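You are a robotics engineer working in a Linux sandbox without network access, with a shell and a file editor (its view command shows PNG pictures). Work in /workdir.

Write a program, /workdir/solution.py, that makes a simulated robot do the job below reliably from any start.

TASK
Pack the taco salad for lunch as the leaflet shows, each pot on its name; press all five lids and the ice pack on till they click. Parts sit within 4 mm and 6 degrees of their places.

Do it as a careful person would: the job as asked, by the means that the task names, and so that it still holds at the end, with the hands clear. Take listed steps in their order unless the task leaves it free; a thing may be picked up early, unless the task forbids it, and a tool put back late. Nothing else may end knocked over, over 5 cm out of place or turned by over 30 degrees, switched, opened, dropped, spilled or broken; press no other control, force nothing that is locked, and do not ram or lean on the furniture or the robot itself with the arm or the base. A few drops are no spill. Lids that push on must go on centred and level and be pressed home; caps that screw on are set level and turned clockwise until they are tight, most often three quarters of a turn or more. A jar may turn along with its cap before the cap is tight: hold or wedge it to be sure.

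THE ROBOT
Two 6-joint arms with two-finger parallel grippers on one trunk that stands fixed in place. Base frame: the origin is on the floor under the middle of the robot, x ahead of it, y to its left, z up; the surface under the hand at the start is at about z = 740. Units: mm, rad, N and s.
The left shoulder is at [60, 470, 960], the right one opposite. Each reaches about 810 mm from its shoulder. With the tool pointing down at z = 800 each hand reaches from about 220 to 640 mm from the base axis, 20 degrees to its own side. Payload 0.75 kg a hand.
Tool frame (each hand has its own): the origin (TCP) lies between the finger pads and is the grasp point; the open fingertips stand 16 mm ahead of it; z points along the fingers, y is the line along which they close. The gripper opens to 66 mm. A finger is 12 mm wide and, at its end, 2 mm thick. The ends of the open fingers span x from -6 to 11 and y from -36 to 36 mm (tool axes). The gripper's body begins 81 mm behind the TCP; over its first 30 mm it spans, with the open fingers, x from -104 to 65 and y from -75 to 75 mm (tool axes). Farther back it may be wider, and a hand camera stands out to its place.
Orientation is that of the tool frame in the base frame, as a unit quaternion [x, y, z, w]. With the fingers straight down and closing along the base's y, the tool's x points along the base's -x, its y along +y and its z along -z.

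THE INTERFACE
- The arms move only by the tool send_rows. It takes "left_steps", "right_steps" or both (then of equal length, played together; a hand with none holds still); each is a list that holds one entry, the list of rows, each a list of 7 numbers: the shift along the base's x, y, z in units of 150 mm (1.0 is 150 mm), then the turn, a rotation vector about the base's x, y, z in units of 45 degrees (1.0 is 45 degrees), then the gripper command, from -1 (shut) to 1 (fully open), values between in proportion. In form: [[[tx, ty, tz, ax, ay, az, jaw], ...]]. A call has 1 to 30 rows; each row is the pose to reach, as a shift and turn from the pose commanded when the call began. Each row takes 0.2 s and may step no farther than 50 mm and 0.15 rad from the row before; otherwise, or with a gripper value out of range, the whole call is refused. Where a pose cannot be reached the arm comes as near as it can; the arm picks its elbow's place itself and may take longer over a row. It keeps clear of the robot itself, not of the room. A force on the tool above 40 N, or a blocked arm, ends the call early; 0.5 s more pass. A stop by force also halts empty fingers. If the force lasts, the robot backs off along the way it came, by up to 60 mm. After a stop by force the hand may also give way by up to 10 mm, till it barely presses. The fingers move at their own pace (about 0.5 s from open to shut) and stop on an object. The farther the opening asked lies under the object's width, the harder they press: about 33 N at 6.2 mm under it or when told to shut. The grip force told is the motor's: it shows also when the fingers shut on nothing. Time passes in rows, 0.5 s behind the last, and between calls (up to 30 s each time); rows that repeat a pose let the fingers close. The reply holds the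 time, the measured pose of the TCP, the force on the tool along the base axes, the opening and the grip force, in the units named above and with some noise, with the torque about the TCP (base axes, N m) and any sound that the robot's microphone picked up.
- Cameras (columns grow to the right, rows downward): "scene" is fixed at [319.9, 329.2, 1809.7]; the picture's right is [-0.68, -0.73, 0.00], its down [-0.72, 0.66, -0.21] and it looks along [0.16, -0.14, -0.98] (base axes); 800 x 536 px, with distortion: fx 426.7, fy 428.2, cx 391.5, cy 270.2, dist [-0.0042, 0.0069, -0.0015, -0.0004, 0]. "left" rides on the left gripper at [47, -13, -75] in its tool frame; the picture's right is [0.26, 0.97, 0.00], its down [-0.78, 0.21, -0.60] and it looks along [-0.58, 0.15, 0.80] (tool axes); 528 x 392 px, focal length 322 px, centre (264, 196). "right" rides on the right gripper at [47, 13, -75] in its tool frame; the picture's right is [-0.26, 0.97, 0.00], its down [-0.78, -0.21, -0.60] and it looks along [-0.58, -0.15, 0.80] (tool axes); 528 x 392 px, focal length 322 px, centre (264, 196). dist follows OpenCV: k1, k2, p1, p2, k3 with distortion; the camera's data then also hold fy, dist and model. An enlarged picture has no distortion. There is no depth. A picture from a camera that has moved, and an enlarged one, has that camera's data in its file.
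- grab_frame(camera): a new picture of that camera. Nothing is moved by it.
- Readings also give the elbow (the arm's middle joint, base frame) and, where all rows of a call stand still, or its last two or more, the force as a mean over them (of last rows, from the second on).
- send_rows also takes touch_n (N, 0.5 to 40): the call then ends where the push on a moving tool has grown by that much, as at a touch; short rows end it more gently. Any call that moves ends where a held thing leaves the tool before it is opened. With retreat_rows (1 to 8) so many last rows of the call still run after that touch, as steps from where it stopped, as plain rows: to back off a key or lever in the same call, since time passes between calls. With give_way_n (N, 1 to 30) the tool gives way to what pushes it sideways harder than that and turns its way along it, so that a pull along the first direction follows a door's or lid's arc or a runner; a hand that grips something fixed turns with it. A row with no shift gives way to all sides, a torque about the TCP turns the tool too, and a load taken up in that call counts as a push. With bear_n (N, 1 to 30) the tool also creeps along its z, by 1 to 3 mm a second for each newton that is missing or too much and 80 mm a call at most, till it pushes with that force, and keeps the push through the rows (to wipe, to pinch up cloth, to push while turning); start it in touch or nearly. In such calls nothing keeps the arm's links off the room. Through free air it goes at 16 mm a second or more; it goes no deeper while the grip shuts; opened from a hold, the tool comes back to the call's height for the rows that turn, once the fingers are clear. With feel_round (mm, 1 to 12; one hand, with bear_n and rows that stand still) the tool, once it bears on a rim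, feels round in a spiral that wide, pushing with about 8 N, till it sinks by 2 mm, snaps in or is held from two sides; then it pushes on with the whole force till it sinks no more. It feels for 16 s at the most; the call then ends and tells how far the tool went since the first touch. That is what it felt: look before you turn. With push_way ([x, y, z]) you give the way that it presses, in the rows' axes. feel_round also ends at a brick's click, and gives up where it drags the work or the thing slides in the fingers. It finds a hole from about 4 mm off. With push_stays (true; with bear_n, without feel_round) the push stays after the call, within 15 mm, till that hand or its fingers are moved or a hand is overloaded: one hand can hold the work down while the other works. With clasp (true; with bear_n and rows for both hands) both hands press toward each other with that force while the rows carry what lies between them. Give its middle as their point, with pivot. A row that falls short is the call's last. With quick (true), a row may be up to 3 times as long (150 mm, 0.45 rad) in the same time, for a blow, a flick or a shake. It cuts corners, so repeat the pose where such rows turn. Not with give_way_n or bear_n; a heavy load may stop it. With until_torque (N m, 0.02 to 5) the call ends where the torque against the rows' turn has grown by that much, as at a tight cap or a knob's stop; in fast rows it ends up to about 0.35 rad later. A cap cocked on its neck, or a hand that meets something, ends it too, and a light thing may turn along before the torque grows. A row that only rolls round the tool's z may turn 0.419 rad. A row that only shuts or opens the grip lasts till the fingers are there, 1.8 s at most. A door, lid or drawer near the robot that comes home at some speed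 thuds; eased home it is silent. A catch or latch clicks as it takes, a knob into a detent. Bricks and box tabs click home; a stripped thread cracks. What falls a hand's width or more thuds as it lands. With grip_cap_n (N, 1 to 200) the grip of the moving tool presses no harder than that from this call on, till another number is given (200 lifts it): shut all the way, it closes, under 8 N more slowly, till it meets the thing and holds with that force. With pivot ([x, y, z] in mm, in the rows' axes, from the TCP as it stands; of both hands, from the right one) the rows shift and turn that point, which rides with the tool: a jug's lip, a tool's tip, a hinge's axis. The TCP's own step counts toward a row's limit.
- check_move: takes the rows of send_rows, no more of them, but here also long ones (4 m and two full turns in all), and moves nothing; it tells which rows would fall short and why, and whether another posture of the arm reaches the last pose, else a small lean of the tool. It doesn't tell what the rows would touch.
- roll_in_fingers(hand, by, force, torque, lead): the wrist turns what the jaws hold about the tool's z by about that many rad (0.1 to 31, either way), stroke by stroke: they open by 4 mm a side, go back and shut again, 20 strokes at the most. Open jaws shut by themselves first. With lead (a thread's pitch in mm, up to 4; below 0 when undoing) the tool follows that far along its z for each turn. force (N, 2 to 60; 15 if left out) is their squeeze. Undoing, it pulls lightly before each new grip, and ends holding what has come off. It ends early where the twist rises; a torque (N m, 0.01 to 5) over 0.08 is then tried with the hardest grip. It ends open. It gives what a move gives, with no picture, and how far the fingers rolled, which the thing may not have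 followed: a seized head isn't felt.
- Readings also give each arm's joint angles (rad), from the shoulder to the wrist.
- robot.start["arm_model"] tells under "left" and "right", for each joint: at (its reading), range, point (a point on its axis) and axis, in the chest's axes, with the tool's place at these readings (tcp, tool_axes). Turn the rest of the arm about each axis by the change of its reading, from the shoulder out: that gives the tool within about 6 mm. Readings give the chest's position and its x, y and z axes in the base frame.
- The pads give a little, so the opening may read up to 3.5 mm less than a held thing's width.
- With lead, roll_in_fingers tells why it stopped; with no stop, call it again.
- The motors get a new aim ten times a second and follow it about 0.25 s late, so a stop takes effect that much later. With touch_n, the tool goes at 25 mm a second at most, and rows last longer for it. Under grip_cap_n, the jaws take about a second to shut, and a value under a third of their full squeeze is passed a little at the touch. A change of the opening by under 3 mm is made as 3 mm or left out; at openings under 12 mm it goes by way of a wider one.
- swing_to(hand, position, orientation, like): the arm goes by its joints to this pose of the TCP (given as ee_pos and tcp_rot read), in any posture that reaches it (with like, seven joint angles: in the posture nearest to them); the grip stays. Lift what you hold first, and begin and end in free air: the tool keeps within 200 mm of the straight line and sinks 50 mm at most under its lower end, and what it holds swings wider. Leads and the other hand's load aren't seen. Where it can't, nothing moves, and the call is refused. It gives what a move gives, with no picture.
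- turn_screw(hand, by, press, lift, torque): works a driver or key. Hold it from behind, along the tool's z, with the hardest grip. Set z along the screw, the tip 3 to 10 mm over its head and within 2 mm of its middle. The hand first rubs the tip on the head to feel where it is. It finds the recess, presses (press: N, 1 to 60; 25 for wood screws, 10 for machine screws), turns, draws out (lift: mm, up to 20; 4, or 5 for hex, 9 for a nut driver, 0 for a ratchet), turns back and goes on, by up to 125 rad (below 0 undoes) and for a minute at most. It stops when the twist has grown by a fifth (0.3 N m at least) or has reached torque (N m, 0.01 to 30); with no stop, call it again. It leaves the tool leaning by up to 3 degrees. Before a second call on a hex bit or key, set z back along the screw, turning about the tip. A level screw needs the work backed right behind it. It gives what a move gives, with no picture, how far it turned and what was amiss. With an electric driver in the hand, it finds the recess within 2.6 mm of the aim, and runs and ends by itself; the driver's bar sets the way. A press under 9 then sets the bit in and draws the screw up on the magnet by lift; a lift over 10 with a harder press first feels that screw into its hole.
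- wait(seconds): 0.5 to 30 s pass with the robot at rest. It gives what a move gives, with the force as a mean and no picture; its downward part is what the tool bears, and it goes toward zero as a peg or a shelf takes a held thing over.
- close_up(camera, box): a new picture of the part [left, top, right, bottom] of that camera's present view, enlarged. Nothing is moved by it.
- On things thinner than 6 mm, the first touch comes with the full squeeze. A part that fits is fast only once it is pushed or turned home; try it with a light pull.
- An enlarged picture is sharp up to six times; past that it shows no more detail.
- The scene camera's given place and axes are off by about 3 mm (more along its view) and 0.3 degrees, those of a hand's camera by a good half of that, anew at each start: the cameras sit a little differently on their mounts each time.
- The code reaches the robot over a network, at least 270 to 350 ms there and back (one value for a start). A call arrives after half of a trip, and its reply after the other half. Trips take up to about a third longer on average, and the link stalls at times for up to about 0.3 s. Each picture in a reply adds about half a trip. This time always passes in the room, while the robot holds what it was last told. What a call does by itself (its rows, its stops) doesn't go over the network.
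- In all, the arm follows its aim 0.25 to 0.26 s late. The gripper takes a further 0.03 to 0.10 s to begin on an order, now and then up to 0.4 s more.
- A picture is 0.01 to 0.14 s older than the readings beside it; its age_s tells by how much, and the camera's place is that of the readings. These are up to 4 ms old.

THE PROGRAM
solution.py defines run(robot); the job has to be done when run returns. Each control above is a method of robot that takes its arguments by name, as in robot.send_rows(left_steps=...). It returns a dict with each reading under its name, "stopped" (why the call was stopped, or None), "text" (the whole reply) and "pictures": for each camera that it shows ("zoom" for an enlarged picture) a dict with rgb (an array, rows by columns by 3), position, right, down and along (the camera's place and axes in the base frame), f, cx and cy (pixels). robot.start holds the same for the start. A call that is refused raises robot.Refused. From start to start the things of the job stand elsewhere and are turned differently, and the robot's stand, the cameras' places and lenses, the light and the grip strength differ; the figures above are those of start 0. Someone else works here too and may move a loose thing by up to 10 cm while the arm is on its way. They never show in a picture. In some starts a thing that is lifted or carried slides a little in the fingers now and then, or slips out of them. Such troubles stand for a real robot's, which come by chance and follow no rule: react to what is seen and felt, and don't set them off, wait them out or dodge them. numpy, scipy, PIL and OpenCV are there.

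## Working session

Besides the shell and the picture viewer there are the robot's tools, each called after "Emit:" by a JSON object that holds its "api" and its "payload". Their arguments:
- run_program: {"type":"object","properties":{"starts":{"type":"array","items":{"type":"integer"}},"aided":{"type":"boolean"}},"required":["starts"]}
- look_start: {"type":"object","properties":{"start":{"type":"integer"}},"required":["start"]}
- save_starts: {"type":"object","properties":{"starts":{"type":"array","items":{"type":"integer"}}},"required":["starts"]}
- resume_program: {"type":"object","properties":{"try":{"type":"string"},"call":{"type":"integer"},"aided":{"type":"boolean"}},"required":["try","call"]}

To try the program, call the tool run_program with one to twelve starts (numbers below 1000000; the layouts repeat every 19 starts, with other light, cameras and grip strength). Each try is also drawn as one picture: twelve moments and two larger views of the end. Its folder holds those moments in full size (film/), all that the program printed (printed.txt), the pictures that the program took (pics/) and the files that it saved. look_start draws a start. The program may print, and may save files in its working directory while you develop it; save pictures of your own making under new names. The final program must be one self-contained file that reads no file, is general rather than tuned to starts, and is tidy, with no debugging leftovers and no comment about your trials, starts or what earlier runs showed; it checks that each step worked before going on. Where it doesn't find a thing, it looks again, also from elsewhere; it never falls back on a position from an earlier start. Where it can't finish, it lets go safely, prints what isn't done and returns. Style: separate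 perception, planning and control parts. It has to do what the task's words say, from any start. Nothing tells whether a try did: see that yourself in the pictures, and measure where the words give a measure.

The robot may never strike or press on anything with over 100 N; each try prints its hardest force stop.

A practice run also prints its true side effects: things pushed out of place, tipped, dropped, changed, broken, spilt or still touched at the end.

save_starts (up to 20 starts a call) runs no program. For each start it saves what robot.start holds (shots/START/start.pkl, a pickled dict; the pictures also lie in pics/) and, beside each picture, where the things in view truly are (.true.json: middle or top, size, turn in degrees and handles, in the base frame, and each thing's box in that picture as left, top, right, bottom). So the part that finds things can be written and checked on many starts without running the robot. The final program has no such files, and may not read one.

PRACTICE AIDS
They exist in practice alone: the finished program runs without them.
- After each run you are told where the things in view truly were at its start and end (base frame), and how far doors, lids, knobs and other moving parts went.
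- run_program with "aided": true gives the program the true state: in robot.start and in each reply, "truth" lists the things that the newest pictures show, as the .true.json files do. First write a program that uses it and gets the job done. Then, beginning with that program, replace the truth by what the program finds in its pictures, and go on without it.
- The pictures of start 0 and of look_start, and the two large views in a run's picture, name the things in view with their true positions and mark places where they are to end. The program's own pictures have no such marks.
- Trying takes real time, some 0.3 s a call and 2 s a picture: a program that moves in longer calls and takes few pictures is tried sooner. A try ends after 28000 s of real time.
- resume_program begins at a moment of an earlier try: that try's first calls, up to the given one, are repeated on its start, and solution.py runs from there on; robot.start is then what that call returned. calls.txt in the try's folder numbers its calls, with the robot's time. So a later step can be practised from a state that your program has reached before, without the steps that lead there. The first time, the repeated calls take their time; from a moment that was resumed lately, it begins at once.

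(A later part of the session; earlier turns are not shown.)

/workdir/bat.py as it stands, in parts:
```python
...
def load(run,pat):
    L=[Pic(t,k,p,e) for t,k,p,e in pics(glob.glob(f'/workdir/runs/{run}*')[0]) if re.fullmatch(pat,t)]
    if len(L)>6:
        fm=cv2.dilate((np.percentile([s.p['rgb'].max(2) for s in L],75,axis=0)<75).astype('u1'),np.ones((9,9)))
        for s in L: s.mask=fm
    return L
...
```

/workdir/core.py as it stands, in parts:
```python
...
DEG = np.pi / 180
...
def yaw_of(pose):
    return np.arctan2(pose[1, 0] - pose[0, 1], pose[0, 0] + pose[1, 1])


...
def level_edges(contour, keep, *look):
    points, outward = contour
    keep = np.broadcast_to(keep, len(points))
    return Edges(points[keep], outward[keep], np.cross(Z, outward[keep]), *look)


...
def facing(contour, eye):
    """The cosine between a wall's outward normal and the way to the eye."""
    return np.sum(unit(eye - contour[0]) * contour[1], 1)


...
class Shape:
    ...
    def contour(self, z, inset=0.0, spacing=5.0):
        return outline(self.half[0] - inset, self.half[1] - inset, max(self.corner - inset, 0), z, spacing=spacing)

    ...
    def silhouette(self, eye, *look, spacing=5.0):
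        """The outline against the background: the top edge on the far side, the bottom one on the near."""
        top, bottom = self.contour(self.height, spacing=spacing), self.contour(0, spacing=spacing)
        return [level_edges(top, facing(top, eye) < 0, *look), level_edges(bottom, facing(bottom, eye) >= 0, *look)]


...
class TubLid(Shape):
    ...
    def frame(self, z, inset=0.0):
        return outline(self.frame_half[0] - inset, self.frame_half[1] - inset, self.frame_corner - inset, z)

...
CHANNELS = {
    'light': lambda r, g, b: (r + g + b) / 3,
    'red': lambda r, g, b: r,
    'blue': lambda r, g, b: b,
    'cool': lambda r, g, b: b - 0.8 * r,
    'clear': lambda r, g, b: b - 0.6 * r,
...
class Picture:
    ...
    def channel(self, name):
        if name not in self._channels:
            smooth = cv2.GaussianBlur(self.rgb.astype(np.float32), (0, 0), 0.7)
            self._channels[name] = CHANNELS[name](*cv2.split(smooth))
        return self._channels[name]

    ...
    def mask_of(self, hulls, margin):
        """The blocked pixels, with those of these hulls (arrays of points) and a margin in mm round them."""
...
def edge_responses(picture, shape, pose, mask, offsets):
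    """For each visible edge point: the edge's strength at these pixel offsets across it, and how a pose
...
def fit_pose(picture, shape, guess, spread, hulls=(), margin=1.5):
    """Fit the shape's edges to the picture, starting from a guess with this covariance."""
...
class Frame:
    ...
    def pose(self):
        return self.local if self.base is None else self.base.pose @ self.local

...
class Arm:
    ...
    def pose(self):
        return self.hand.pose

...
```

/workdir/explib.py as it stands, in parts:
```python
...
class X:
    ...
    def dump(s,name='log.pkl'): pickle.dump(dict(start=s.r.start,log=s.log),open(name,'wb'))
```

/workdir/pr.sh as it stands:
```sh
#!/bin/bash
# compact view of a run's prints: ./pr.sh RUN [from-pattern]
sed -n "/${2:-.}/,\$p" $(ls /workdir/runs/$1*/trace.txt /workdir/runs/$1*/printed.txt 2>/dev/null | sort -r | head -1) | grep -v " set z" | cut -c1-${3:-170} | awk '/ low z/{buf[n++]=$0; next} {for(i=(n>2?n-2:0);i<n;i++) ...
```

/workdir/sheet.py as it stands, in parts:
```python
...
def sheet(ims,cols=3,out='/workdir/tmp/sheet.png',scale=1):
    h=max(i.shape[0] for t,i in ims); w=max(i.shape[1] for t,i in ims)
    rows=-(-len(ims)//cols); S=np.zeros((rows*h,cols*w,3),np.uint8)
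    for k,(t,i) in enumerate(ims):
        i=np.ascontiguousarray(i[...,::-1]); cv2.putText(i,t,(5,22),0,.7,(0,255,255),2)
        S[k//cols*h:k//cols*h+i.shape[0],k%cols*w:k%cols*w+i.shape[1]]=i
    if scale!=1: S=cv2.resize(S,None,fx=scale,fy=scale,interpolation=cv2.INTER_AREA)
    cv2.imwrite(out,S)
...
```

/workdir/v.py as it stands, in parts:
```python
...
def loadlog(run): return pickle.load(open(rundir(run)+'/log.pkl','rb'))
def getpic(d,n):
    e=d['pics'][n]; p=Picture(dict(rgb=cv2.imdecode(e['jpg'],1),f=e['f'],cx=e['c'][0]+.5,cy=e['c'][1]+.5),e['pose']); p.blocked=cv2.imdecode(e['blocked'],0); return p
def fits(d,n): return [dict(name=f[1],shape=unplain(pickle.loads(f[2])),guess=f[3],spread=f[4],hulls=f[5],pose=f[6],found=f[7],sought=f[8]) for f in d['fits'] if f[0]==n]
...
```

View /workdir/tmp/sheet.png

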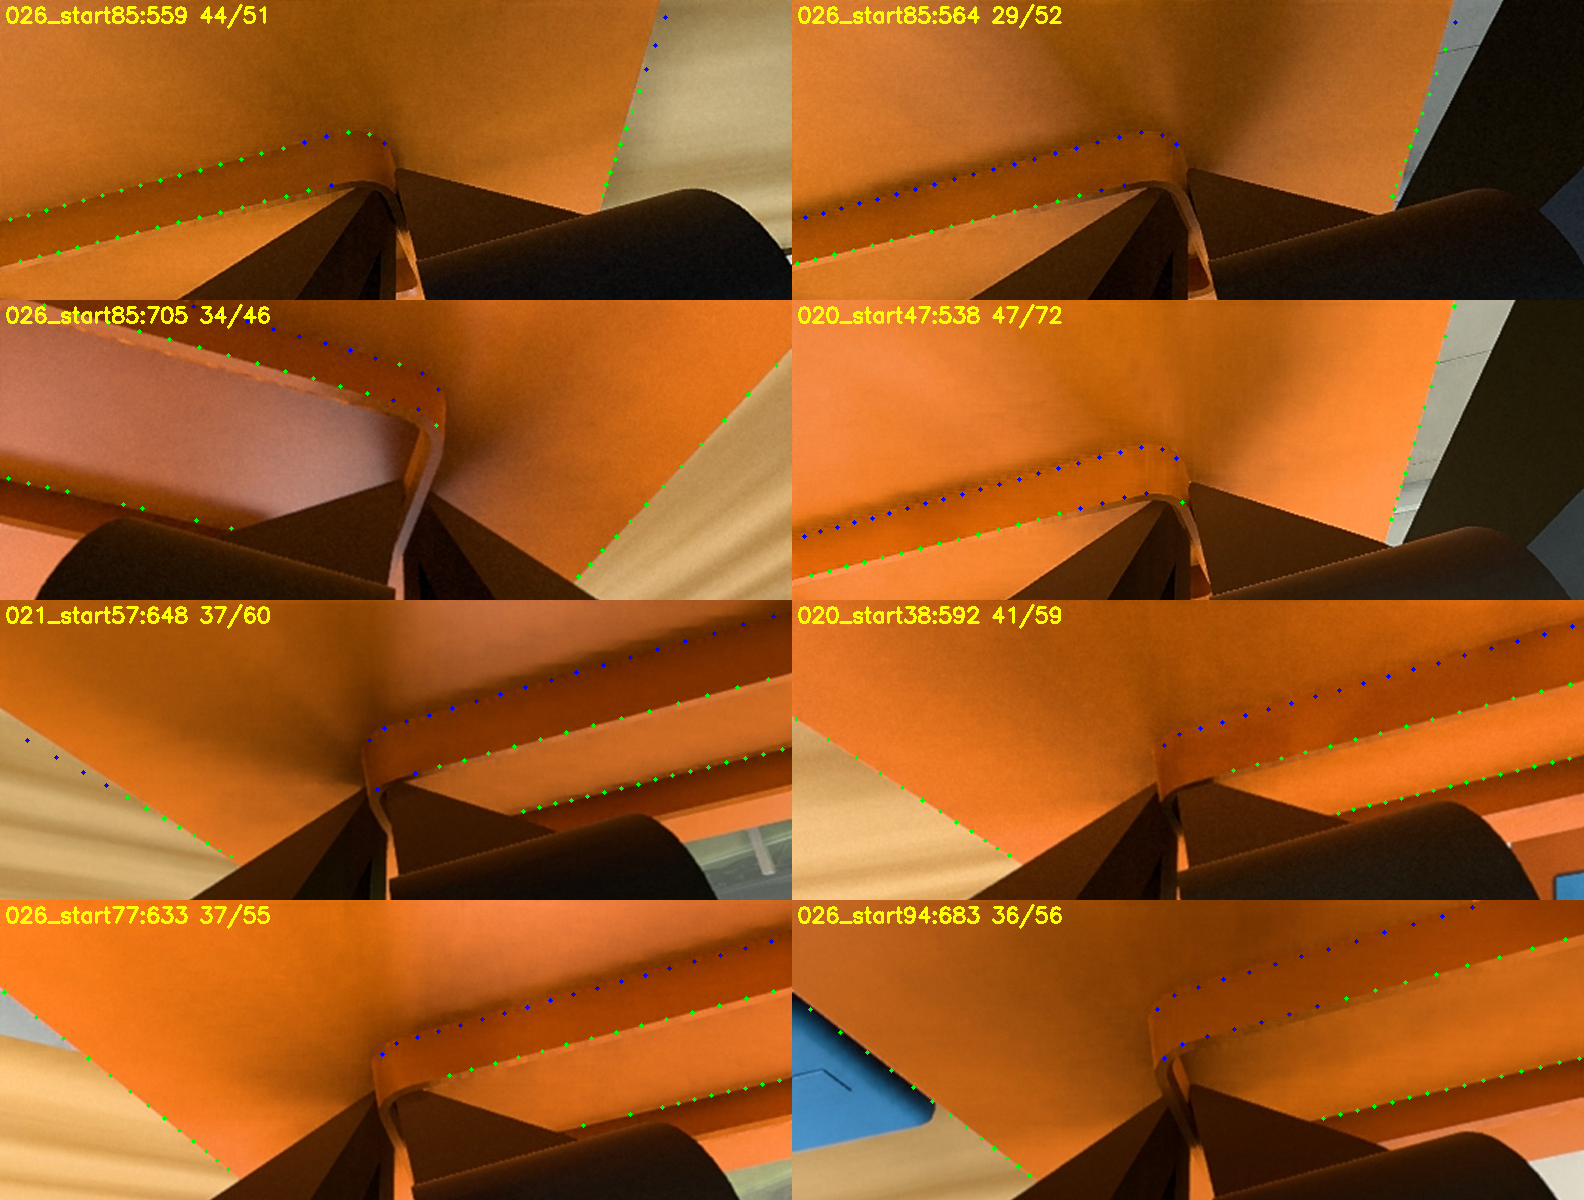

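```bash
cd /workdir; cat > tmp/t30.py <<'E'
from v import *
import glob,os
S=[]
for r in sorted(glob.glob('runs/02[016]_start*')):
    d=loadlog(os.path.basename(r))
    ns=sorted({f[0] for f in d['fits'] if f[1].startswith('tub lid') and f[0] in d['pics']})
    for n in ns:
        F=[f for f in fits(d,n) if f['name'].startswith('tub lid')]
        e=d['pics'][n]
        if F[0]['sought']>=30: S.append(dict(run=os.path.basename(r),n=n,e=e,fits=[{k:v for k,v in f.items() if k!='shape'}|dict(filled=isinstance(F[0]['shape'],FilledTubLid),held=type(F[0]['shape']) is TubLid) for f in F]))
pickle.dump(S,open('tmp/lids.pkl','wb')); print(len(S),sum(s['fits'][0]['held'] for s in S))
E
timeout 500 ./r tmp/t30.py
```

```text
680 179
```

```bash
cd /workdir; cat > tmp/t31.py <<'E'
from v import *
import core
S=pickle.load(open('tmp/lids.pkl','rb'))
def pic(s): return getpic(dict(pics={0:s['e']}),0)
core.CHANNELS['green']=lambda r,g,b:g
core.CHANNELS['sat']=lambda r,g,b:400*(r-b)/(r+b+20)
core.CHANNELS['logl']=lambda r,g,b:100*np.log((r+g+b)/3+10)
core.CHANNELS['logg']=lambda r,g,b:100*np.log(g+10)
L=TubLid()
class One:
    def __init__(s,kind,ch): s.kind,s.ch=kind,ch
    def edges(s,eye):
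        z=L.frame_top if 'top' in s.kind else L.height
        c=L.frame(z,0 if 'outer' in s.kind else L.frame_wall)
        keep=facing(c,eye)>0.2 if 'outer' in s.kind else facing(c,eye)<-0.2
        sign=-1 if s.kind in('outer top','inner foot') else 1     # brighter side
        return [level_edges(c,keep,s.ch,sign*(-1 if s.ch in('orange','sat') else 1),1)]
offs=np.arange(-4,4.1,1)
R={}
for s in S:
    f=max(s['fits'],key=lambda f:f['found']/max(f['sought'],1)) if not s['fits'][0]['held'] else s['fits'][0]
    if f['filled'] or f['found']<0.65*f['sought']: continue
    p=pic(s); dist=np.linalg.norm(p.pose[:3,3]-f['pose'][:3,3]); cls='held' if f['held'] else 'near' if dist<180 else 'far'
    mask=p.mask_of(f['hulls'],1.5)
    for kind in('outer top','outer foot','inner top','inner foot'):
        for ch in('light','orange','logg'):
            r,_=edge_responses(p,One(kind,ch),f['pose'],mask,offs)
            if len(r)>4: R.setdefault((cls,kind,ch),[]).append(r)
for k in sorted(R):
    r=np.vstack(R[k]); c=r[:,3:6].max(1); side=np.abs(r[:,[0,8]])
    print(k,len(R[k]),'median',np.median(r,0).round(1),'q10/25',np.percentile(c,[10,25]).round(1),'side q75/90',np.percentile(side,[75,90]).round(1))
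E
timeout 500 ./r tmp/t31.py
```

```text
('far', 'inner foot', 'light') 348 median [ 6.3  5.3  5.2 10.2 16.  11.2  1.6 -2.6 -5.3] q10/25 [ 4.2  8.9] side q75/90 [ 10.2  18.9]
('far', 'inner foot', 'logg') 348 median [ 6.9  6.3  7.2 15.5 26.5 20.9  4.3 -4.1 -8.3] q10/25 [ 10.6  18.6] side q75/90 [ 12.7  26.1]
('far', 'inner foot', 'orange') 348 median [ 0.9  0.5  1.4  8.8 20.8 19.2  6.7  0.6 -1.3] q10/25 [ 12.1  17. ] side q75/90 [  4.7  13.8]
('far', 'inner top', 'light') 362 median [ 1.1  2.5  8.4 25.2 35.7 25.8 11.7 -0.6 -8.2] q10/25 [ 26.   30.8] side q75/90 [ 10.2  15.8]
('far', 'inner top', 'logg') 362 median [ 0.7  2.6 12.5 37.1 46.4 29.2 11.2  0.  -7. ] q10/25 [ 37.2  41.2] side q75/90 [ 10.9  16.4]
('far', 'inner top', 'orange') 362 median [-3.7 -3.6  2.4 22.3 29.1 16.   5.  -0.3 -4.3] q10/25 [ 22.2  25.5] side q75/90 [  7.5  12.3]
('far', 'outer foot', 'light') 313 median [-16.1  -4.8  -1.4   5.   11.4  10.5   5.7   4.7   5.5] q10/25 [ 2.9  6.1] side q75/90 [ 17.3  34.1]
('far', 'outer foot', 'logg') 313 median [-21.   -6.4  -0.9   8.6  17.7  15.1   7.5   5.5   6. ] q10/25 [  5.4  10.8] side q75/90 [ 21.6  39.9]
('far', 'outer foot', 'orange') 313 median [-12.4  -1.4   3.1  11.3  17.7  12.    4.4   1.    0.9] q10/25 [  9.2  12.9] side q75/90 [ 12.5  27.8]
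('far', 'outer top', 'light') 322 median [-13.9 -21.2  -6.2  24.8  34.5  20.1   4.8   1.4  -0.3] q10/25 [ 26.8  30.8] side q75/90 [ 15.6  25. ]
('far', 'outer top', 'logg') 322 median [-14.  -20.3  -5.1  27.   41.5  25.9   5.    0.4  -1.9] q10/25 [ 32.2  37.3] side q75/90 [ 17.4  26.6]
('far', 'outer top', 'orange') 322 median [ -4.4 -10.8  -3.   18.8  29.4  15.7  -1.3  -5.1  -6.9] q10/25 [ 23.2  26.8] side q75/90 [ 10.8  18.1]
('held', 'inner foot', 'light') 165 median [ 4.6  3.6  3.2  6.1  9.3  6.6  1.1 -1.5 -2.5] q10/25 [ 2.3  5.1] side q75/90 [  6.   10.6]
('held', 'inner foot', 'logg') 165 median [ 5.7  4.9  5.3 11.4 19.3 15.3  3.8 -2.6 -4.6] q10/25 [  6.8  12.3] side q75/90 [  8.3  14.3]
('held', 'inner foot', 'orange') 165 median [ 0.9  0.4  1.   6.9 17.  15.6  5.8  0.1 -0.5] q10/25 [  8.5  13. ] side q75/90 [ 3.   6.3]
('held', 'inner top', 'light') 141 median [  1.4   1.6   6.5  19.7  27.6  18.6   5.5   3.1   2. ] q10/25 [ 13.7  20.2] side q75/90 [ 10.7  19.2]
('held', 'inner top', 'logg') 141 median [  1.9   1.7   9.4  31.4  40.1  22.9   6.1   3.5   2.9] q10/25 [ 23.1  30.9] side q75/90 [ 12.2  20.6]
('held', 'inner top', 'orange') 141 median [-0.9 -1.9  3.2 20.  26.6 13.   1.4  1.2  1.5] q10/25 [ 18.  22.] side q75/90 [  7.8  14.8]
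('held', 'outer foot', 'light') 103 median [-3.7 -2.8 -1.2  0.9  5.1  5.9  3.7  3.2  4.1] q10/25 [-0.4  0.6] side q75/90 [  7.2  27.2]
('held', 'outer foot', 'logg') 103 median [-4.9 -3.4 -1.4  3.7 11.5 11.9  6.6  4.6  5.2] q10/25 [-0.4  1.4] side q75/90 [ 10.6  35.9]
('held', 'outer foot', 'orange') 103 median [-1.9 -0.4  0.8  7.5 13.1 10.9  4.5  2.   1.5] q10/25 [ 1.2  3.2] side q75/90 [  7.5  24.1]
('held', 'outer top', 'light') 103 median [ -7.9 -14.1  -1.1  17.5  31.3  19.1   4.8   0.3  -0.5] q10/25 [  5.7  20.2] side q75/90 [ 10.4  15.5]
('held', 'outer top', 'logg') 103 median [ -8.1 -13.9  -0.3  21.   40.3  26.7   5.6  -0.1  -1.3] q10/25 [ 11.   27.1] side q75/90 [ 13.3  19.5]
('held', 'outer top', 'orange') 103 median [-2.8 -8.2 -1.3 14.9 28.4 16.8  1.2 -2.3 -2.9] q10/25 [ 13.5  22. ] side q75/90 [  8.6  15.9]
('near', 'inner foot', 'light') 77 median [ 4.1  3.4  3.   5.   8.4  6.8  1.3 -1.5 -2.3] q10/25 [ 1.3  3.6] side q75/90 [ 4.5  8.2]
('near', 'inner foot', 'logg') 77 median [ 6.2  5.4  5.4 10.4 18.7 16.1  4.2 -2.6 -4.4] q10/25 [ 5.1  9.9] side q75/90 [  8.  12.]
('near', 'inner foot', 'orange') 77 median [  1.    0.7   1.    6.3  16.3  16.    5.9   0.8   0.1] q10/25 [  7.5  12. ] side q75/90 [ 2.8  4.8]
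('near', 'inner top', 'light') 77 median [  2.    2.    5.7  18.1  25.9  15.2   3.6   2.3   4.4] q10/25 [ 14.1  20. ] side q75/90 [  6.1  15.4]
('near', 'inner top', 'logg') 77 median [  3.2   2.5   8.8  29.   38.2  20.7   4.4   2.8   5.1] q10/25 [ 25.6  31.4] side q75/90 [  7.7  17.3]
('near', 'inner top', 'orange') 77 median [-0.4 -1.4  2.9 19.7 27.2 12.1 -0.4  0.2  2.5] q10/25 [ 18.6  23. ] side q75/90 [ 4.4  9.5]
('near', 'outer foot', 'light') 21 median [-1.5 -1.4 -1.1 -0.9 -0.3  0.6  1.7  2.2  1.7] q10/25 [-1.  -0.4] side q75/90 [ 2.5  3.9]
('near', 'outer foot', 'logg') 21 median [-2.5 -2.3 -1.7 -1.4 -0.5  1.9  4.5  4.8  3.7] q10/25 [-1.4  0. ] side q75/90 [ 4.4  6.9]
('near', 'outer foot', 'orange') 21 median [-0.2 -0.   0.3  0.5  1.1  3.6  5.1  5.5  2.8] q10/25 [ 0.6  1.9] side q75/90 [ 3.4  5.5]
('near', 'outer top', 'light') 24 median [-0.1 -0.2  2.1  9.7 12.4  8.4  1.9  0.2  0.3] q10/25 [ 3.1  6.8] side q75/90 [ 2.5  5.5]
('near', 'outer top', 'logg') 24 median [-0.4 -0.1  3.3 14.7 20.2 13.8  3.4  0.2  0.3] q10/25 [  7.5  13.3] side q75/90 [ 3.   6.4]
('near', 'outer top', 'orange') 24 median [-0.4 -0.3  2.3 11.8 17.5 12.4  3.2 -0.1 -0. ] q10/25 [ 10.4  13.2] side q75/90 [ 2.3  4.3]
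```

```bash
cd /workdir; cat > tmp/t32.py <<'E'
from v import *
S=pickle.load(open('tmp/lids.pkl','rb'))
def pic(s): return getpic(dict(pics={0:s['e']}),0)
ims=[]
for a in sys.argv[1:]:
    run,n=a.split(':'); s=next(s for s in S if s['run']==run and s['n']==int(n)); p=pic(s)
    o=p.channel('orange'); m=np.median(o[:100]); im=np.clip(128+(o-m)*2.2,0,255).astype(np.uint8)[:200]
    ims.append((a,cv2.resize(np.dstack([im]*3),None,fx=1.5,fy=1.5,interpolation=cv2.INTER_CUBIC)))
sheet(ims,2)
E
./r tmp/t32.py 026_start85:559 026_start85:564 026_start85:705 020_start47:538 021_start57:648 020_start46:594
```

```text
(no output)
```

View /workdir/tmp/sheet.png

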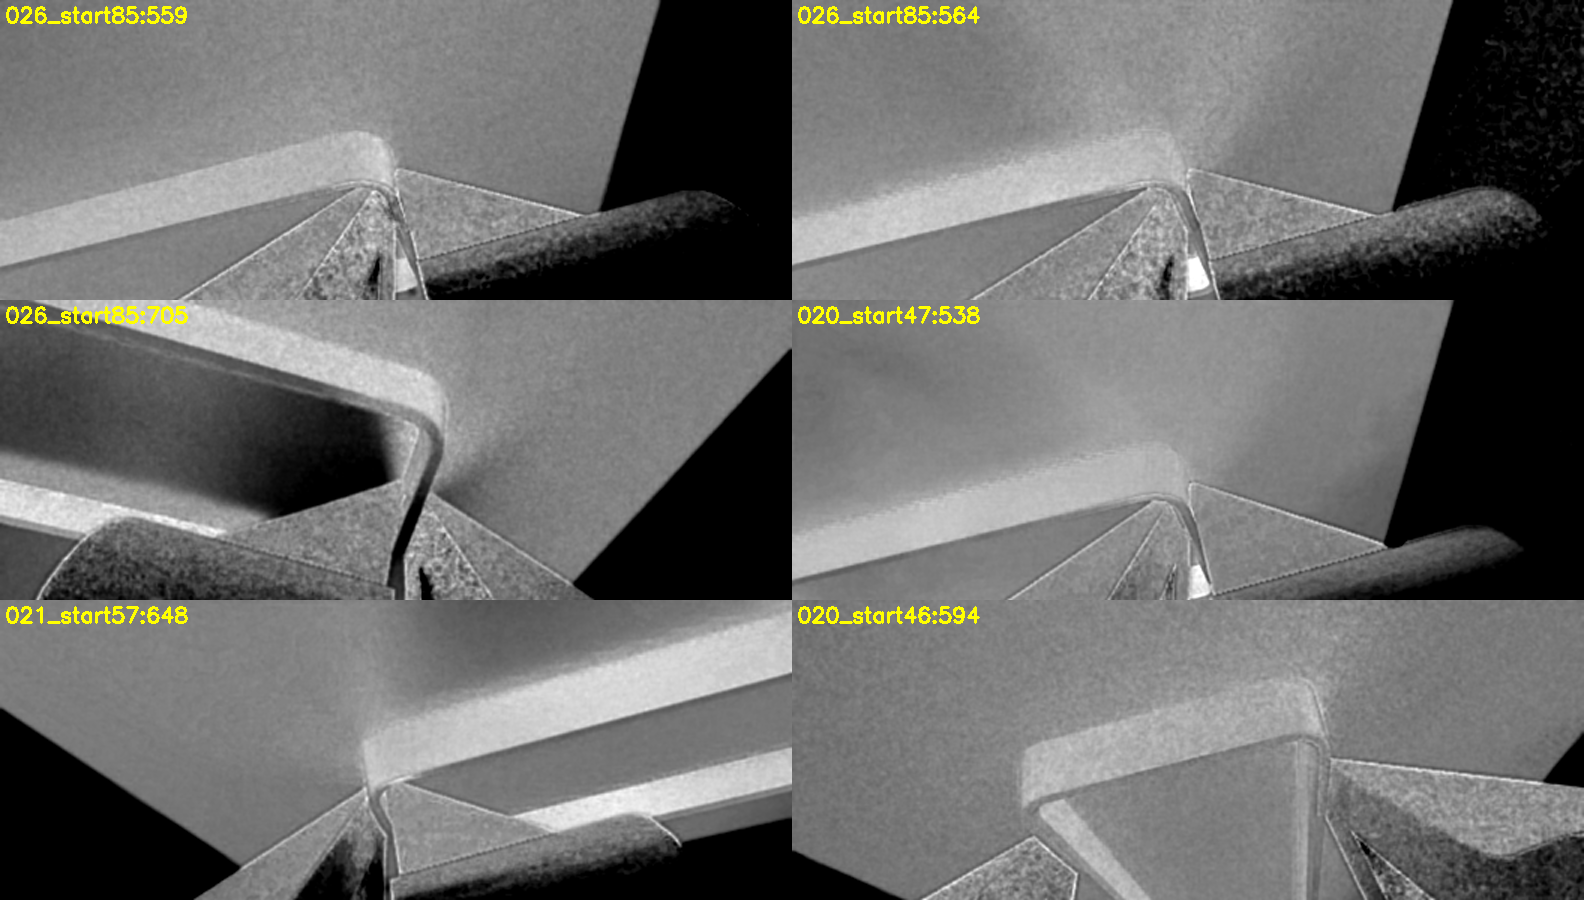

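```bash
cd /workdir; cat > tmp/t33.py <<'E'
from v import *
S=pickle.load(open('tmp/lids.pkl','rb'))
def pic(s): return getpic(dict(pics={0:s['e']}),0)
class V(TubLid):
    def __init__(s,c=8,foot=True,brow=('light',-1,6)): s.c,s.foot,s.brow=c,foot,brow
    def edges(self, eye):
        top = self.contour(self.height)
        edges = self.silhouette(eye, 'orange', -1, 15)
        edges.append(level_edges(top, facing(top, eye) > 0.2, *self.brow))
        for z, sign in ((self.frame_top, 1), (self.height, -1)):
            outer, inner = self.frame(z), self.frame(z, self.frame_wall)
            if sign==1 or self.foot: edges += [level_edges(outer, facing(outer, eye) > 0.2, 'orange', sign, self.c)]
            edges += [level_edges(inner, facing(inner, eye) < -0.2, 'orange', -sign, self.c)]
        return edges
VS=dict(old=TubLid(),o8=V(),nofoot=V(foot=False),brow=V(foot=False,brow=('orange',1,8)))
R={}
for s in S:
    f=s['fits'][0]
    if f['filled']: continue
    p=pic(s); dist=np.linalg.norm(p.pose[:3,3]-f['pose'][:3,3])
    cls=('pinch' if f['sought']<80 else 'held') if f['held'] else 'near' if dist<180 else 'far'
    if cls=='far' and (s['n']%3 or f['found']<.6*f['sought']): continue
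    for name,shape in VS.items():
        g=fit_pose(p,shape,f['guess'],f['spread'],f['hulls']); row=[g.support,np.linalg.norm((g.pose-f['guess'])[:3,3]),0,0]
        if f['held'] and len(s['fits'])>2:
            w=s['fits'][2]; h=fit_pose(p,shape,w['guess'],w['spread'],w['hulls'])
            row[2:]=(h.merit-g.merit)/max(h.sought,1) if h.support>=.7 else 0,np.linalg.norm((h.pose-g.pose)[:3,3])
        R.setdefault((cls,name),[]).append(row+[s['run'],s['n']])
for k in sorted(R):
    r=np.array([x[:4] for x in R[k]],float)
    print(k,len(r),'support min/q10/q50',np.percentile(r[:,0],[0,10,50]).round(2),'step q50/90',np.percentile(r[:,1],[50,90]).round(2),'wide gain>.06',(r[:,2]>.06).sum(),'wide step q50/90',np.percentile(r[:,3],[50,90]).round(1))
pickle.dump(R,open('tmp/t33.pkl','wb'))
E
timeout 570 ./r tmp/t33.py
```

```text
('far', 'brow') 128 support min/q10/q50 [ 0.78  0.96  0.99] step q50/90 [ 1.46  4.4 ] wide gain>.06 0 wide step q50/90 [ 0.  0.]
('far', 'nofoot') 128 support min/q10/q50 [ 0.88  0.97  0.99] step q50/90 [ 1.46  4.4 ] wide gain>.06 0 wide step q50/90 [ 0.  0.]
('far', 'o8') 128 support min/q10/q50 [ 0.87  0.96  0.99] step q50/90 [ 1.46  4.43] wide gain>.06 0 wide step q50/90 [ 0.  0.]
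('far', 'old') 128 support min/q10/q50 [ 0.85  0.91  0.97] step q50/90 [ 1.58  4.32] wide gain>.06 0 wide step q50/90 [ 0.  0.]
('held', 'brow') 143 support min/q10/q50 [ 0.37  0.85  0.96] step q50/90 [ 0.92  5.81] wide gain>.06 5 wide step q50/90 [   0.4  115. ]
('held', 'nofoot') 143 support min/q10/q50 [ 0.38  0.85  0.96] step q50/90 [ 0.92  5.61] wide gain>.06 5 wide step q50/90 [   0.4  115.1]
('held', 'o8') 143 support min/q10/q50 [ 0.37  0.79  0.94] step q50/90 [ 0.92  5.64] wide gain>.06 5 wide step q50/90 [   0.4  114.9]
('held', 'old') 143 support min/q10/q50 [ 0.43  0.77  0.92] step q50/90 [ 0.89  5.64] wide gain>.06 0 wide step q50/90 [   0.3  120.4]
('near', 'brow') 77 support min/q10/q50 [ 0.84  0.89  0.98] step q50/90 [ 1.01  1.74] wide gain>.06 0 wide step q50/90 [ 0.  0.]
('near', 'nofoot') 77 support min/q10/q50 [ 0.84  0.89  0.98] step q50/90 [ 1.01  1.74] wide gain>.06 0 wide step q50/90 [ 0.  0.]
('near', 'o8') 77 support min/q10/q50 [ 0.74  0.81  0.95] step q50/90 [ 1.    1.74] wide gain>.06 0 wide step q50/90 [ 0.  0.]
('near', 'old') 77 support min/q10/q50 [ 0.76  0.8   0.89] step q50/90 [ 1.15  1.78] wide gain>.06 0 wide step q50/90 [ 0.  0.]
('pinch', 'brow') 36 support min/q10/q50 [ 0.7   0.83  0.96] step q50/90 [ 1.14  1.49] wide gain>.06 7 wide step q50/90 [ 0.8  3.7]
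('pinch', 'nofoot') 36 support min/q10/q50 [ 0.7   0.83  0.96] step q50/90 [ 1.14  1.49] wide gain>.06 7 wide step q50/90 [ 0.8  3.7]
('pinch', 'o8') 36 support min/q10/q50 [ 0.62  0.66  0.71] step q50/90 [ 0.85  1.53] wide gain>.06 9 wide step q50/90 [ 1.1  8.2]
('pinch', 'old') 36 support min/q10/q50 [ 0.46  0.57  0.68] step q50/90 [ 1.14  1.66] wide gain>.06 5 wide step q50/90 [  1.5  13.5]
```

```bash
cd /workdir; ./pr.sh 020_start46 "carry tub lid" 170 | sed -n 80,140p | grep -v "find\|board"; ./r tmp/pts.py 020_start46:573 020_start46:575 name=tub k=1.4; cp tmp/sheet.png tmp/s1.png;  ./r tmp/pts.py 020_start46:588 020_start46:594 020_start46:602 020_start46:676 k=1.4
```

```text
   #707 see ice pack True 84/84  -> [373.8 -302.2 744.6 y93 t0.4]
STEP #707 t 1454 carry tub lid
 PLAN tub lid [627.6 -162.9 741.0 y89 t0.0] right cost 10.3 lean 30 pt (-57, -12, 17) head -1 stop False cpu 1.4
   #710 see tub True *207/251 206/251 [-5.5  7.1 -1.6  0.2 -0.1  1.4] -> [392.7 63.9 739.5 y-173 t0.0]
   #712 see tub True *104/104 [-0.9 -0.3 -2.  -0.1  0.1  0.3] -> [392.2 63.8 739.4 y-173 t0.0]
   #715 see tub lid True *277/279 [-2.7 -0.8  0.8  0.5 -0.1  0.3] -> [626.0 -163.4 741.7 y89 t0.4]
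   #718 see tub lid True *98/120 97/120 [ 0.9 -1.7  0.4 -0.  -0.1 -0. ] -> [626.3 -164.0 742.0 y89 t0.4]
  #725 r low z 774.8 err [ 0.3 -0.1  1.9  0.   0.1 -0.3] F [-2.5 -1.9 -0.1]
  #726 r low z 773.2 err [-0.1 -0.8  0.3 -0.1  0.   0.1] F [ 0.4 -0.6  0.1]
  #727 r shut -> 2.1
   #729 see tub lid(held) True *56/77 55/76 56/76 [ 0.4 -0.2 -0.6  0.1  0.5  0.5] -> [626.1 -163.8 769.2 y89 t0.8]
   #735 see tub lid(held) True *51/74 51/74 46/75 [ 0.4  0.4 -0.4 -0.1  0.8 -0. ] -> [393.3 64.5 834.2 y-173 t0.5]
   #735 see tub None 0/0  -> [392.6 64.5 739.4 y-173 t0.0]
  #742 r low z 852.4 err [-1.1 -0.1  0.1 -0.1  0.1  0.2] F [-1.6 -2.  -0.5]
  #743 r low z 851.9 err [-0.9  0.5  2.6  0.  -0.1  0.3] F [-0.8 -1.2  1.3]
  #744 r push 6 off [-0.9  0.   2.6  0.  -0.1  0.5] F [ 1.4  2.1  7.8]
   #745 see tub lid(held) True *50/72 50/72 49/72 [ 1.3  0.4  1.  -0.1 -0.3 -0. ] -> [391.7 65.0 821.1 y-173 t0.3]
  #745 MISFIT insert tub lid side 1.0 height 0.2 turn 0.5
  #746 r push 0 off [-0.1  0.1  0.1  0.1  0.1  0.1] F [-0.8 -1.2  5.3]
STEP #749 t 1549 inspect tub lid
   #751 see tub None 0/0  -> [392.6 64.5 739.4 y-173 t0.0]
   #751 see tub lid True *203/226 203/226 203/226 [-0.2 -0.8  1.  -0.4  0.3  0.1] -> [391.5 64.5 822.0 y-172 t0.3]
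  #751 MISFIT inspect tub lid side 1.1 height 1.2 turn 0.7
STEP #751 t 1553 press tub lid
   #753 see tub lid True *258/263 [-0.6  0.3  0.3 -0.4 -0.3 -0.4] -> [391.8 64.9 821.2 y-173 t0.2]
   #755 see tub lid True *110/110 [ 1.1  0.5 -0.4  0.1  0.1  0.1] -> [392.2 65.0 821.2 y-173 t0.2]
  #756 r shut -> 0.0
  #759 r low z 851.9 err [ 0.1  0.9  2.1  0.4 -0.2  0. ] F [ 0.3  2.3 -0.1]
  #760 r low z 851.2 err [-0.3  0.5  2.2  0.1 -0.2  0.1] F [-1.9 -3.1  0.4]
  #761 r push 6 off [ 0.1  0.3  4.8  0.5 -0.3  0. ] F [  2.6   4.2  11.6]
  #762 r push 8 off [ 0.3  0.4  0.9  0.3 -0.1  0. ] F [  1.4   2.5  12.4]
  #763 r push 13 off [ 0.3  0.1  0.7  0.2 -0.   0. ] F [  1.    2.4  15.4]
  #764 r push 17 off [ 0.3 -0.   0.7  0.1  0.1  0. ] F [-1.2 -1.9 17.7]
  #765 r push 21 off [ 0.3 -0.2  0.6  0.1  0.1  0. ] F [  1.7   2.7  21.1]
   #766 TEXT heard: snap
  #766 r push 25 off [ 0.7 -0.  -0.2  0.1  0.2  0. ] F [  0.6   0.2  23. ]
  #767 r push 1 off [ 0.2  0.5 -0.1  0.1  0.2  0. ] F [-3.2 -5.1  5.2]
STEP #769 t 1590 inspect tub lid
   #771 see tub None 0/0  -> [392.6 64.7 739.4 y-173 t0.0]
   #771 see tub lid True *205/229 205/229 205/229 [-0.6  0.3 -0.3 -0.3  0.1  0.3] -> [391.7 65.2 820.0 y-173 t0.3]
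  #771 MISFIT inspect tub lid side 0.6 height -0.9 turn 0.7
STEP #771 t 1594 carry ice pack
 PLAN ice pack [374.6 -301.5 744.7 y93 t0.4] right cost 4.3 lean 24 pt (0, 0, 15) head 93 stop False cpu 0.0
   #774 see ice pack True *84/84 [ 0.5  2.1  0.1  0.9  0.1  0.1] -> [374.8 -300.7 745.2 y93 t0.6]
   #777 see ice pack True *68/68 [-0.4  1.1  0.4 -0.7  0.1 -0. ] -> [374.5 -300.3 745.6 y93 t0.3]
  #779 r low z 778.2 err [-0.1 -0.2 -0.8  0.1  0.1  0.3] F [-1.1 -0.9  0.2]
  #780 r low z 771.3 err [-0.5 -0.4 -1.3 -0.1  0.2  0.1] F [-1.  -0.1 -0.8]
  #781 r shut -> 45.2
   #783 see ice pack(held) True *56/56 [ 0.2  0.7 -0.1 -0.3 -0.1 -0.2] -> [373.3 -300.5 769.7 y93 t0.2]
   #788 see ice pack(held) True *56/56 [-0.7 -0.2  0.4 -0.1 -0.  -0. ] -> [282.5 50.6 855.0 y8 t0.5]
   #788 see tub lid True *98/98 [-0.2  0.1 -0.3  0.  -0.1 -0.3] -> [391.7 65.3 820.1 y-173 t0.1]
   #790 see ice pack(held) True 53/58 *58/58 [-1.2 -0.  -5.9  0.1  2.2  0.2] -> [391.5 66.2 844.5 y7 t2.1]
   #790 see tub lid True *27/27 [-0.1 -0.1  0.4  0.  -0.  -0.2] -> [391.7 65.2 820.1 y-173 t0.1]
  #795 r low z 872.2 err [-0.2  1.1  2.9 -0.  -0.2  0.2] F [-1.9 -2.9  1.6]
  #796 r push 6 off [-0.2  1.   5.4 -0.2 -0.1 -0. ] F [-2.1 -5.4  6.3]
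  #797 r low z 870.0 err [-0.4  1.1  2.3  0.3 -0.   0. ] F [-2.6 -5.6 -3.2]
```

View /workdir/tmp/s1.png

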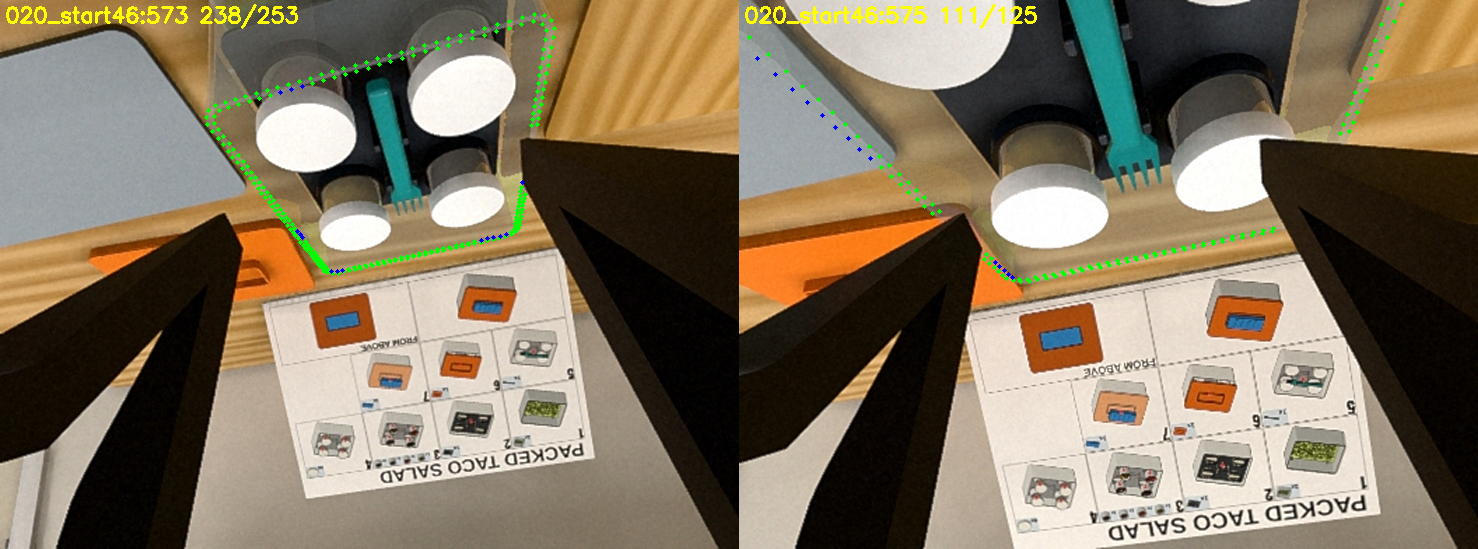

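View /workdir/tmp/sheet.png

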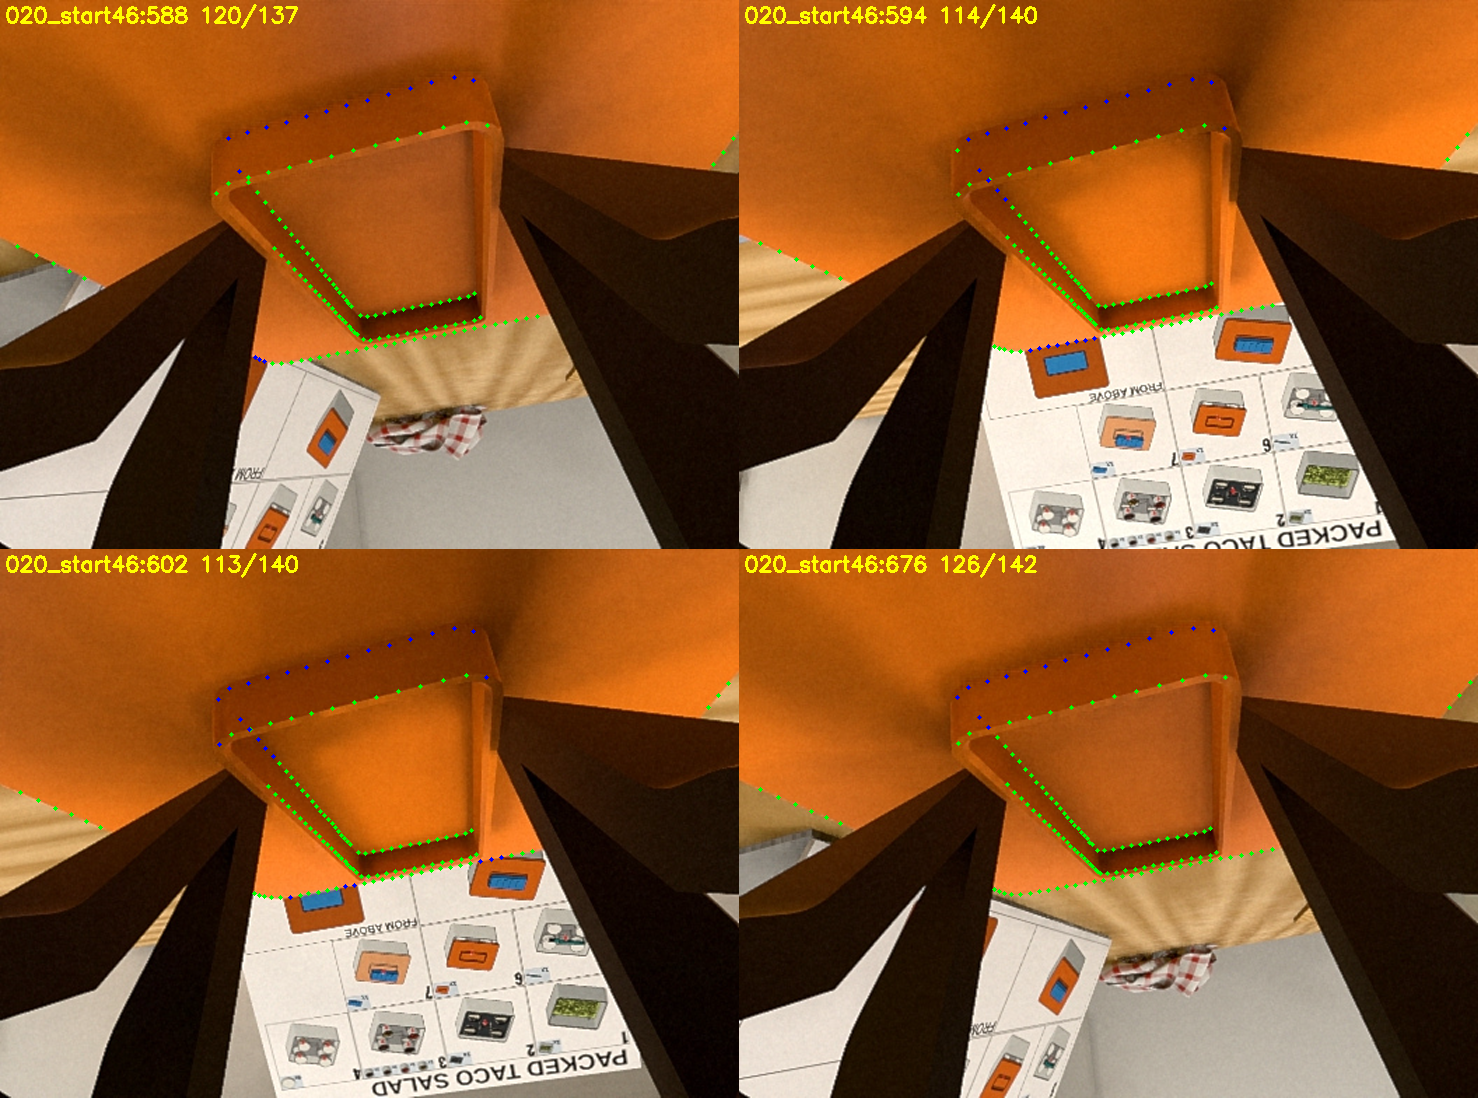

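```bash
cd /workdir; cat > tmp/t34.py <<'E'
from v import *
d=loadlog(sys.argv[1])
for f in d['fits']:
    if int(sys.argv[2])<=f[0]<=int(sys.argv[3]) and f[1] in sys.argv[4].split(','):
        print(f[0],f[1],f[3][:3,3].round(1),round(yaw_of(f[3])/DEG,1),'->',f[6][:3,3].round(1),round(yaw_of(f[6])/DEG,1),f[7],f[8])
E
./r tmp/t34.py 020_start46 520 715 holder,tub | cut -c1-120; sed -n 1,60p src/40_finding.py
```

```text
532 holder [ 399.4   58.8  773.2] 5.9 -> [ 399.6   59.4  773.3] 5.9 290 337
532 holder [ 399.4   58.8  773.2] 5.9 -> [ 399.6   59.4  773.3] 5.9 290 337
550 holder [ 399.4   58.4  773.2] 5.9 -> [ 400.    58.2  772.5] 5.6 87 118
550 holder [ 399.4   58.4  773.2] 5.9 -> [ 400.1   58.2  772.5] 5.5 86 117
553 holder [ 399.5   58.4  773.2] 5.8 -> [ 399.4   58.2  773.5] 6.0 81 101
553 holder [ 399.5   58.4  773.2] 5.8 -> [ 399.5   58.2  773.5] 6.0 81 101
571 holder [ 399.4   58.2  773.2] 5.9 -> [ 399.7   58.1  772.5] 5.9 290 303
573 tub [ 398.3   59.   739.6] -174.1 -> [ 398.3   58.2  738.5] -174.4 192 253
573 tub [ 398.3   59.   739.6] -174.1 -> [ 398.3   58.2  738.5] -174.4 191 253
575 tub [ 398.    58.5  739.6] -174.3 -> [ 397.5   58.4  739.1] -174.8 100 124
575 tub [ 398.    58.5  739.6] -174.3 -> [ 397.6   58.4  739.1] -174.9 100 125
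594 tub [ 397.5   58.6  739.5] -174.6 -> [ 397.5   58.6  739.5] -174.6 0 0
604 tub [ 397.5   58.6  739.5] -174.6 -> [ 397.5   58.6  739.5] -174.6 0 0
614 tub [ 397.5   58.6  739.5] -174.6 -> [ 397.5   58.6  739.5] -174.6 0 0
624 tub [ 397.5   58.6  739.5] -174.6 -> [ 397.5   58.6  739.5] -174.6 0 0
633 tub [ 397.5   58.6  739.5] -174.6 -> [ 397.5   58.6  739.5] -174.6 0 0
643 tub [ 397.5   58.6  739.5] -174.6 -> [ 397.5   58.6  739.5] -174.6 0 0
653 tub [ 397.5   58.6  739.5] -174.6 -> [ 397.5   58.6  739.5] -174.6 0 0
663 tub [ 397.5   58.6  739.5] -174.6 -> [ 397.5   58.6  739.5] -174.6 0 0
693 holder [ 399.6   57.8  773.1] 5.8 -> [ 393.8   66.1  772.9] 6.6 429 515
693 holder [ 399.6   57.8  773.1] 5.8 -> [ 393.9   66.3  772.7] 6.6 429 515
710 tub [ 397.5   58.6  739.5] -174.6 -> [ 392.    65.7  738. ] -173.2 207 251
710 tub [ 397.5   58.6  739.5] -174.6 -> [ 392.    65.7  737.9] -173.2 206 251
712 tub [ 392.7   63.9  739.5] -173.3 -> [ 391.8   63.6  737.5] -173.0 104 104


# =====================================================================================================
# Perception: searching the table
# =====================================================================================================

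WORK_AREA = np.array([[200.0, -520], [860, 620]])
LOOKING_DOWN = np.array([[0, -1.0, 0], [-1, 0, 0], [0, 0, -1]])
SCAN_SCALE, SEARCH_SCALE = 0.8, 2.4         # mm a pixel
COLOUR_TOLERANCE = np.array([0.25, 0.15, 0.17])


def table_grid(z, scale):
    x, y = np.meshgrid(*(np.arange(high, low, -scale) for low, high in WORK_AREA.T), indexing='ij')
    return np.dstack([x, y, np.full_like(x, z)])


def view_from_above(pictures):
    """Pictures from one place, joined and turned as if the camera had looked straight down.
    Each is laid over those before it, with their exposure."""
    eye, points = pictures[0].pose[:3, 3], table_grid(TABLE, SCAN_SCALE)
    rgb, blocked = np.zeros(points.shape, np.uint8), np.ones(points.shape[:2], np.uint8)
    for picture in pictures:
        shown = picture.sees(points, picture.blocked) & pictures[0].sees(points, pictures[0].blocked)
        colours, overlap = sample(picture.rgb, picture.project(points)), shown & (blocked == 0)
        gain = (rgb[overlap].mean(0) + 1) / (colours[overlap].mean(0) + 1) if overlap.any() else 1
        rgb[shown], blocked[shown] = np.minimum(colours[shown] * gain, 255), 0
    cy, cx = (WORK_AREA[1] - eye[:2]) / SCAN_SCALE + 0.5
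    view = Picture(dict(rgb=rgb, f=(eye[2] - TABLE) / SCAN_SCALE, cx=cx, cy=cy), pose_of(eye, LOOKING_DOWN))
    view.blocked, view.rough = blocked, True
    return view


def scan_table(robot, camera, whole):
    """A sharp view from above of all that this picture shows of the table, made of enlarged pictures."""
    size = np.array(whole.rgb.shape[1::-1])
    grid = table_grid(TABLE, 50)
    grid = grid[whole.sees(grid, whole.blocked)]
    pixels = whole.project(grid)
    zoom = np.median((grid - whole.pose[:3, 3]) @ whole.pose[:3, 2]) / whole.focal / SCAN_SCALE
    tile = size / np.clip(zoom, 1, 5)
    low, span = pixels.min(0), np.maximum(np.ptp(pixels, axis=0) - tile, 0)
    counts = np.ceil(span / (0.94 * tile)).astype(int) + 1
    pictures = [whole]
    for corner in itertools.product(*map(np.linspace, low, low + span, counts)):
        corner = np.minimum(corner, size - tile)
        if np.any(np.all((pixels >= corner) & (pixels <= corner + tile), 1)):
            box = [int(value) for value in np.r_[corner, corner + tile]]
            pictures.append(Picture(robot.close_up(camera=camera, box=box)['pictures']['zoom']))
            pictures[-1].pose = whole.pose @ inverse(whole.told) @ pictures[-1].told
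    return view_from_above(pictures)


def colour_likeness(view, colour):
    """How near each pixel is to this colour, which is given against that of the wooden table."""
    red, green, blue = cv2.split(np.log(cv2.GaussianBlur(view.rgb, (0, 0), 2) + np.float32(12)))
    colours = np.dstack([(red + green + blue) / 3, red - green, green - blue])
    wood = (view.blocked == 0) & np.all((colours > [4.1, 0.05, 0.15]) & (colours < [5.5, 0.45, 0.75]), -1)
    table = np.median(colours[wood][::20], 0) if wood.any() else np.array([4.85, 0.2, 0.4])
    tolerance = COLOUR_TOLERANCE + 0.15 * np.abs(colour)
```

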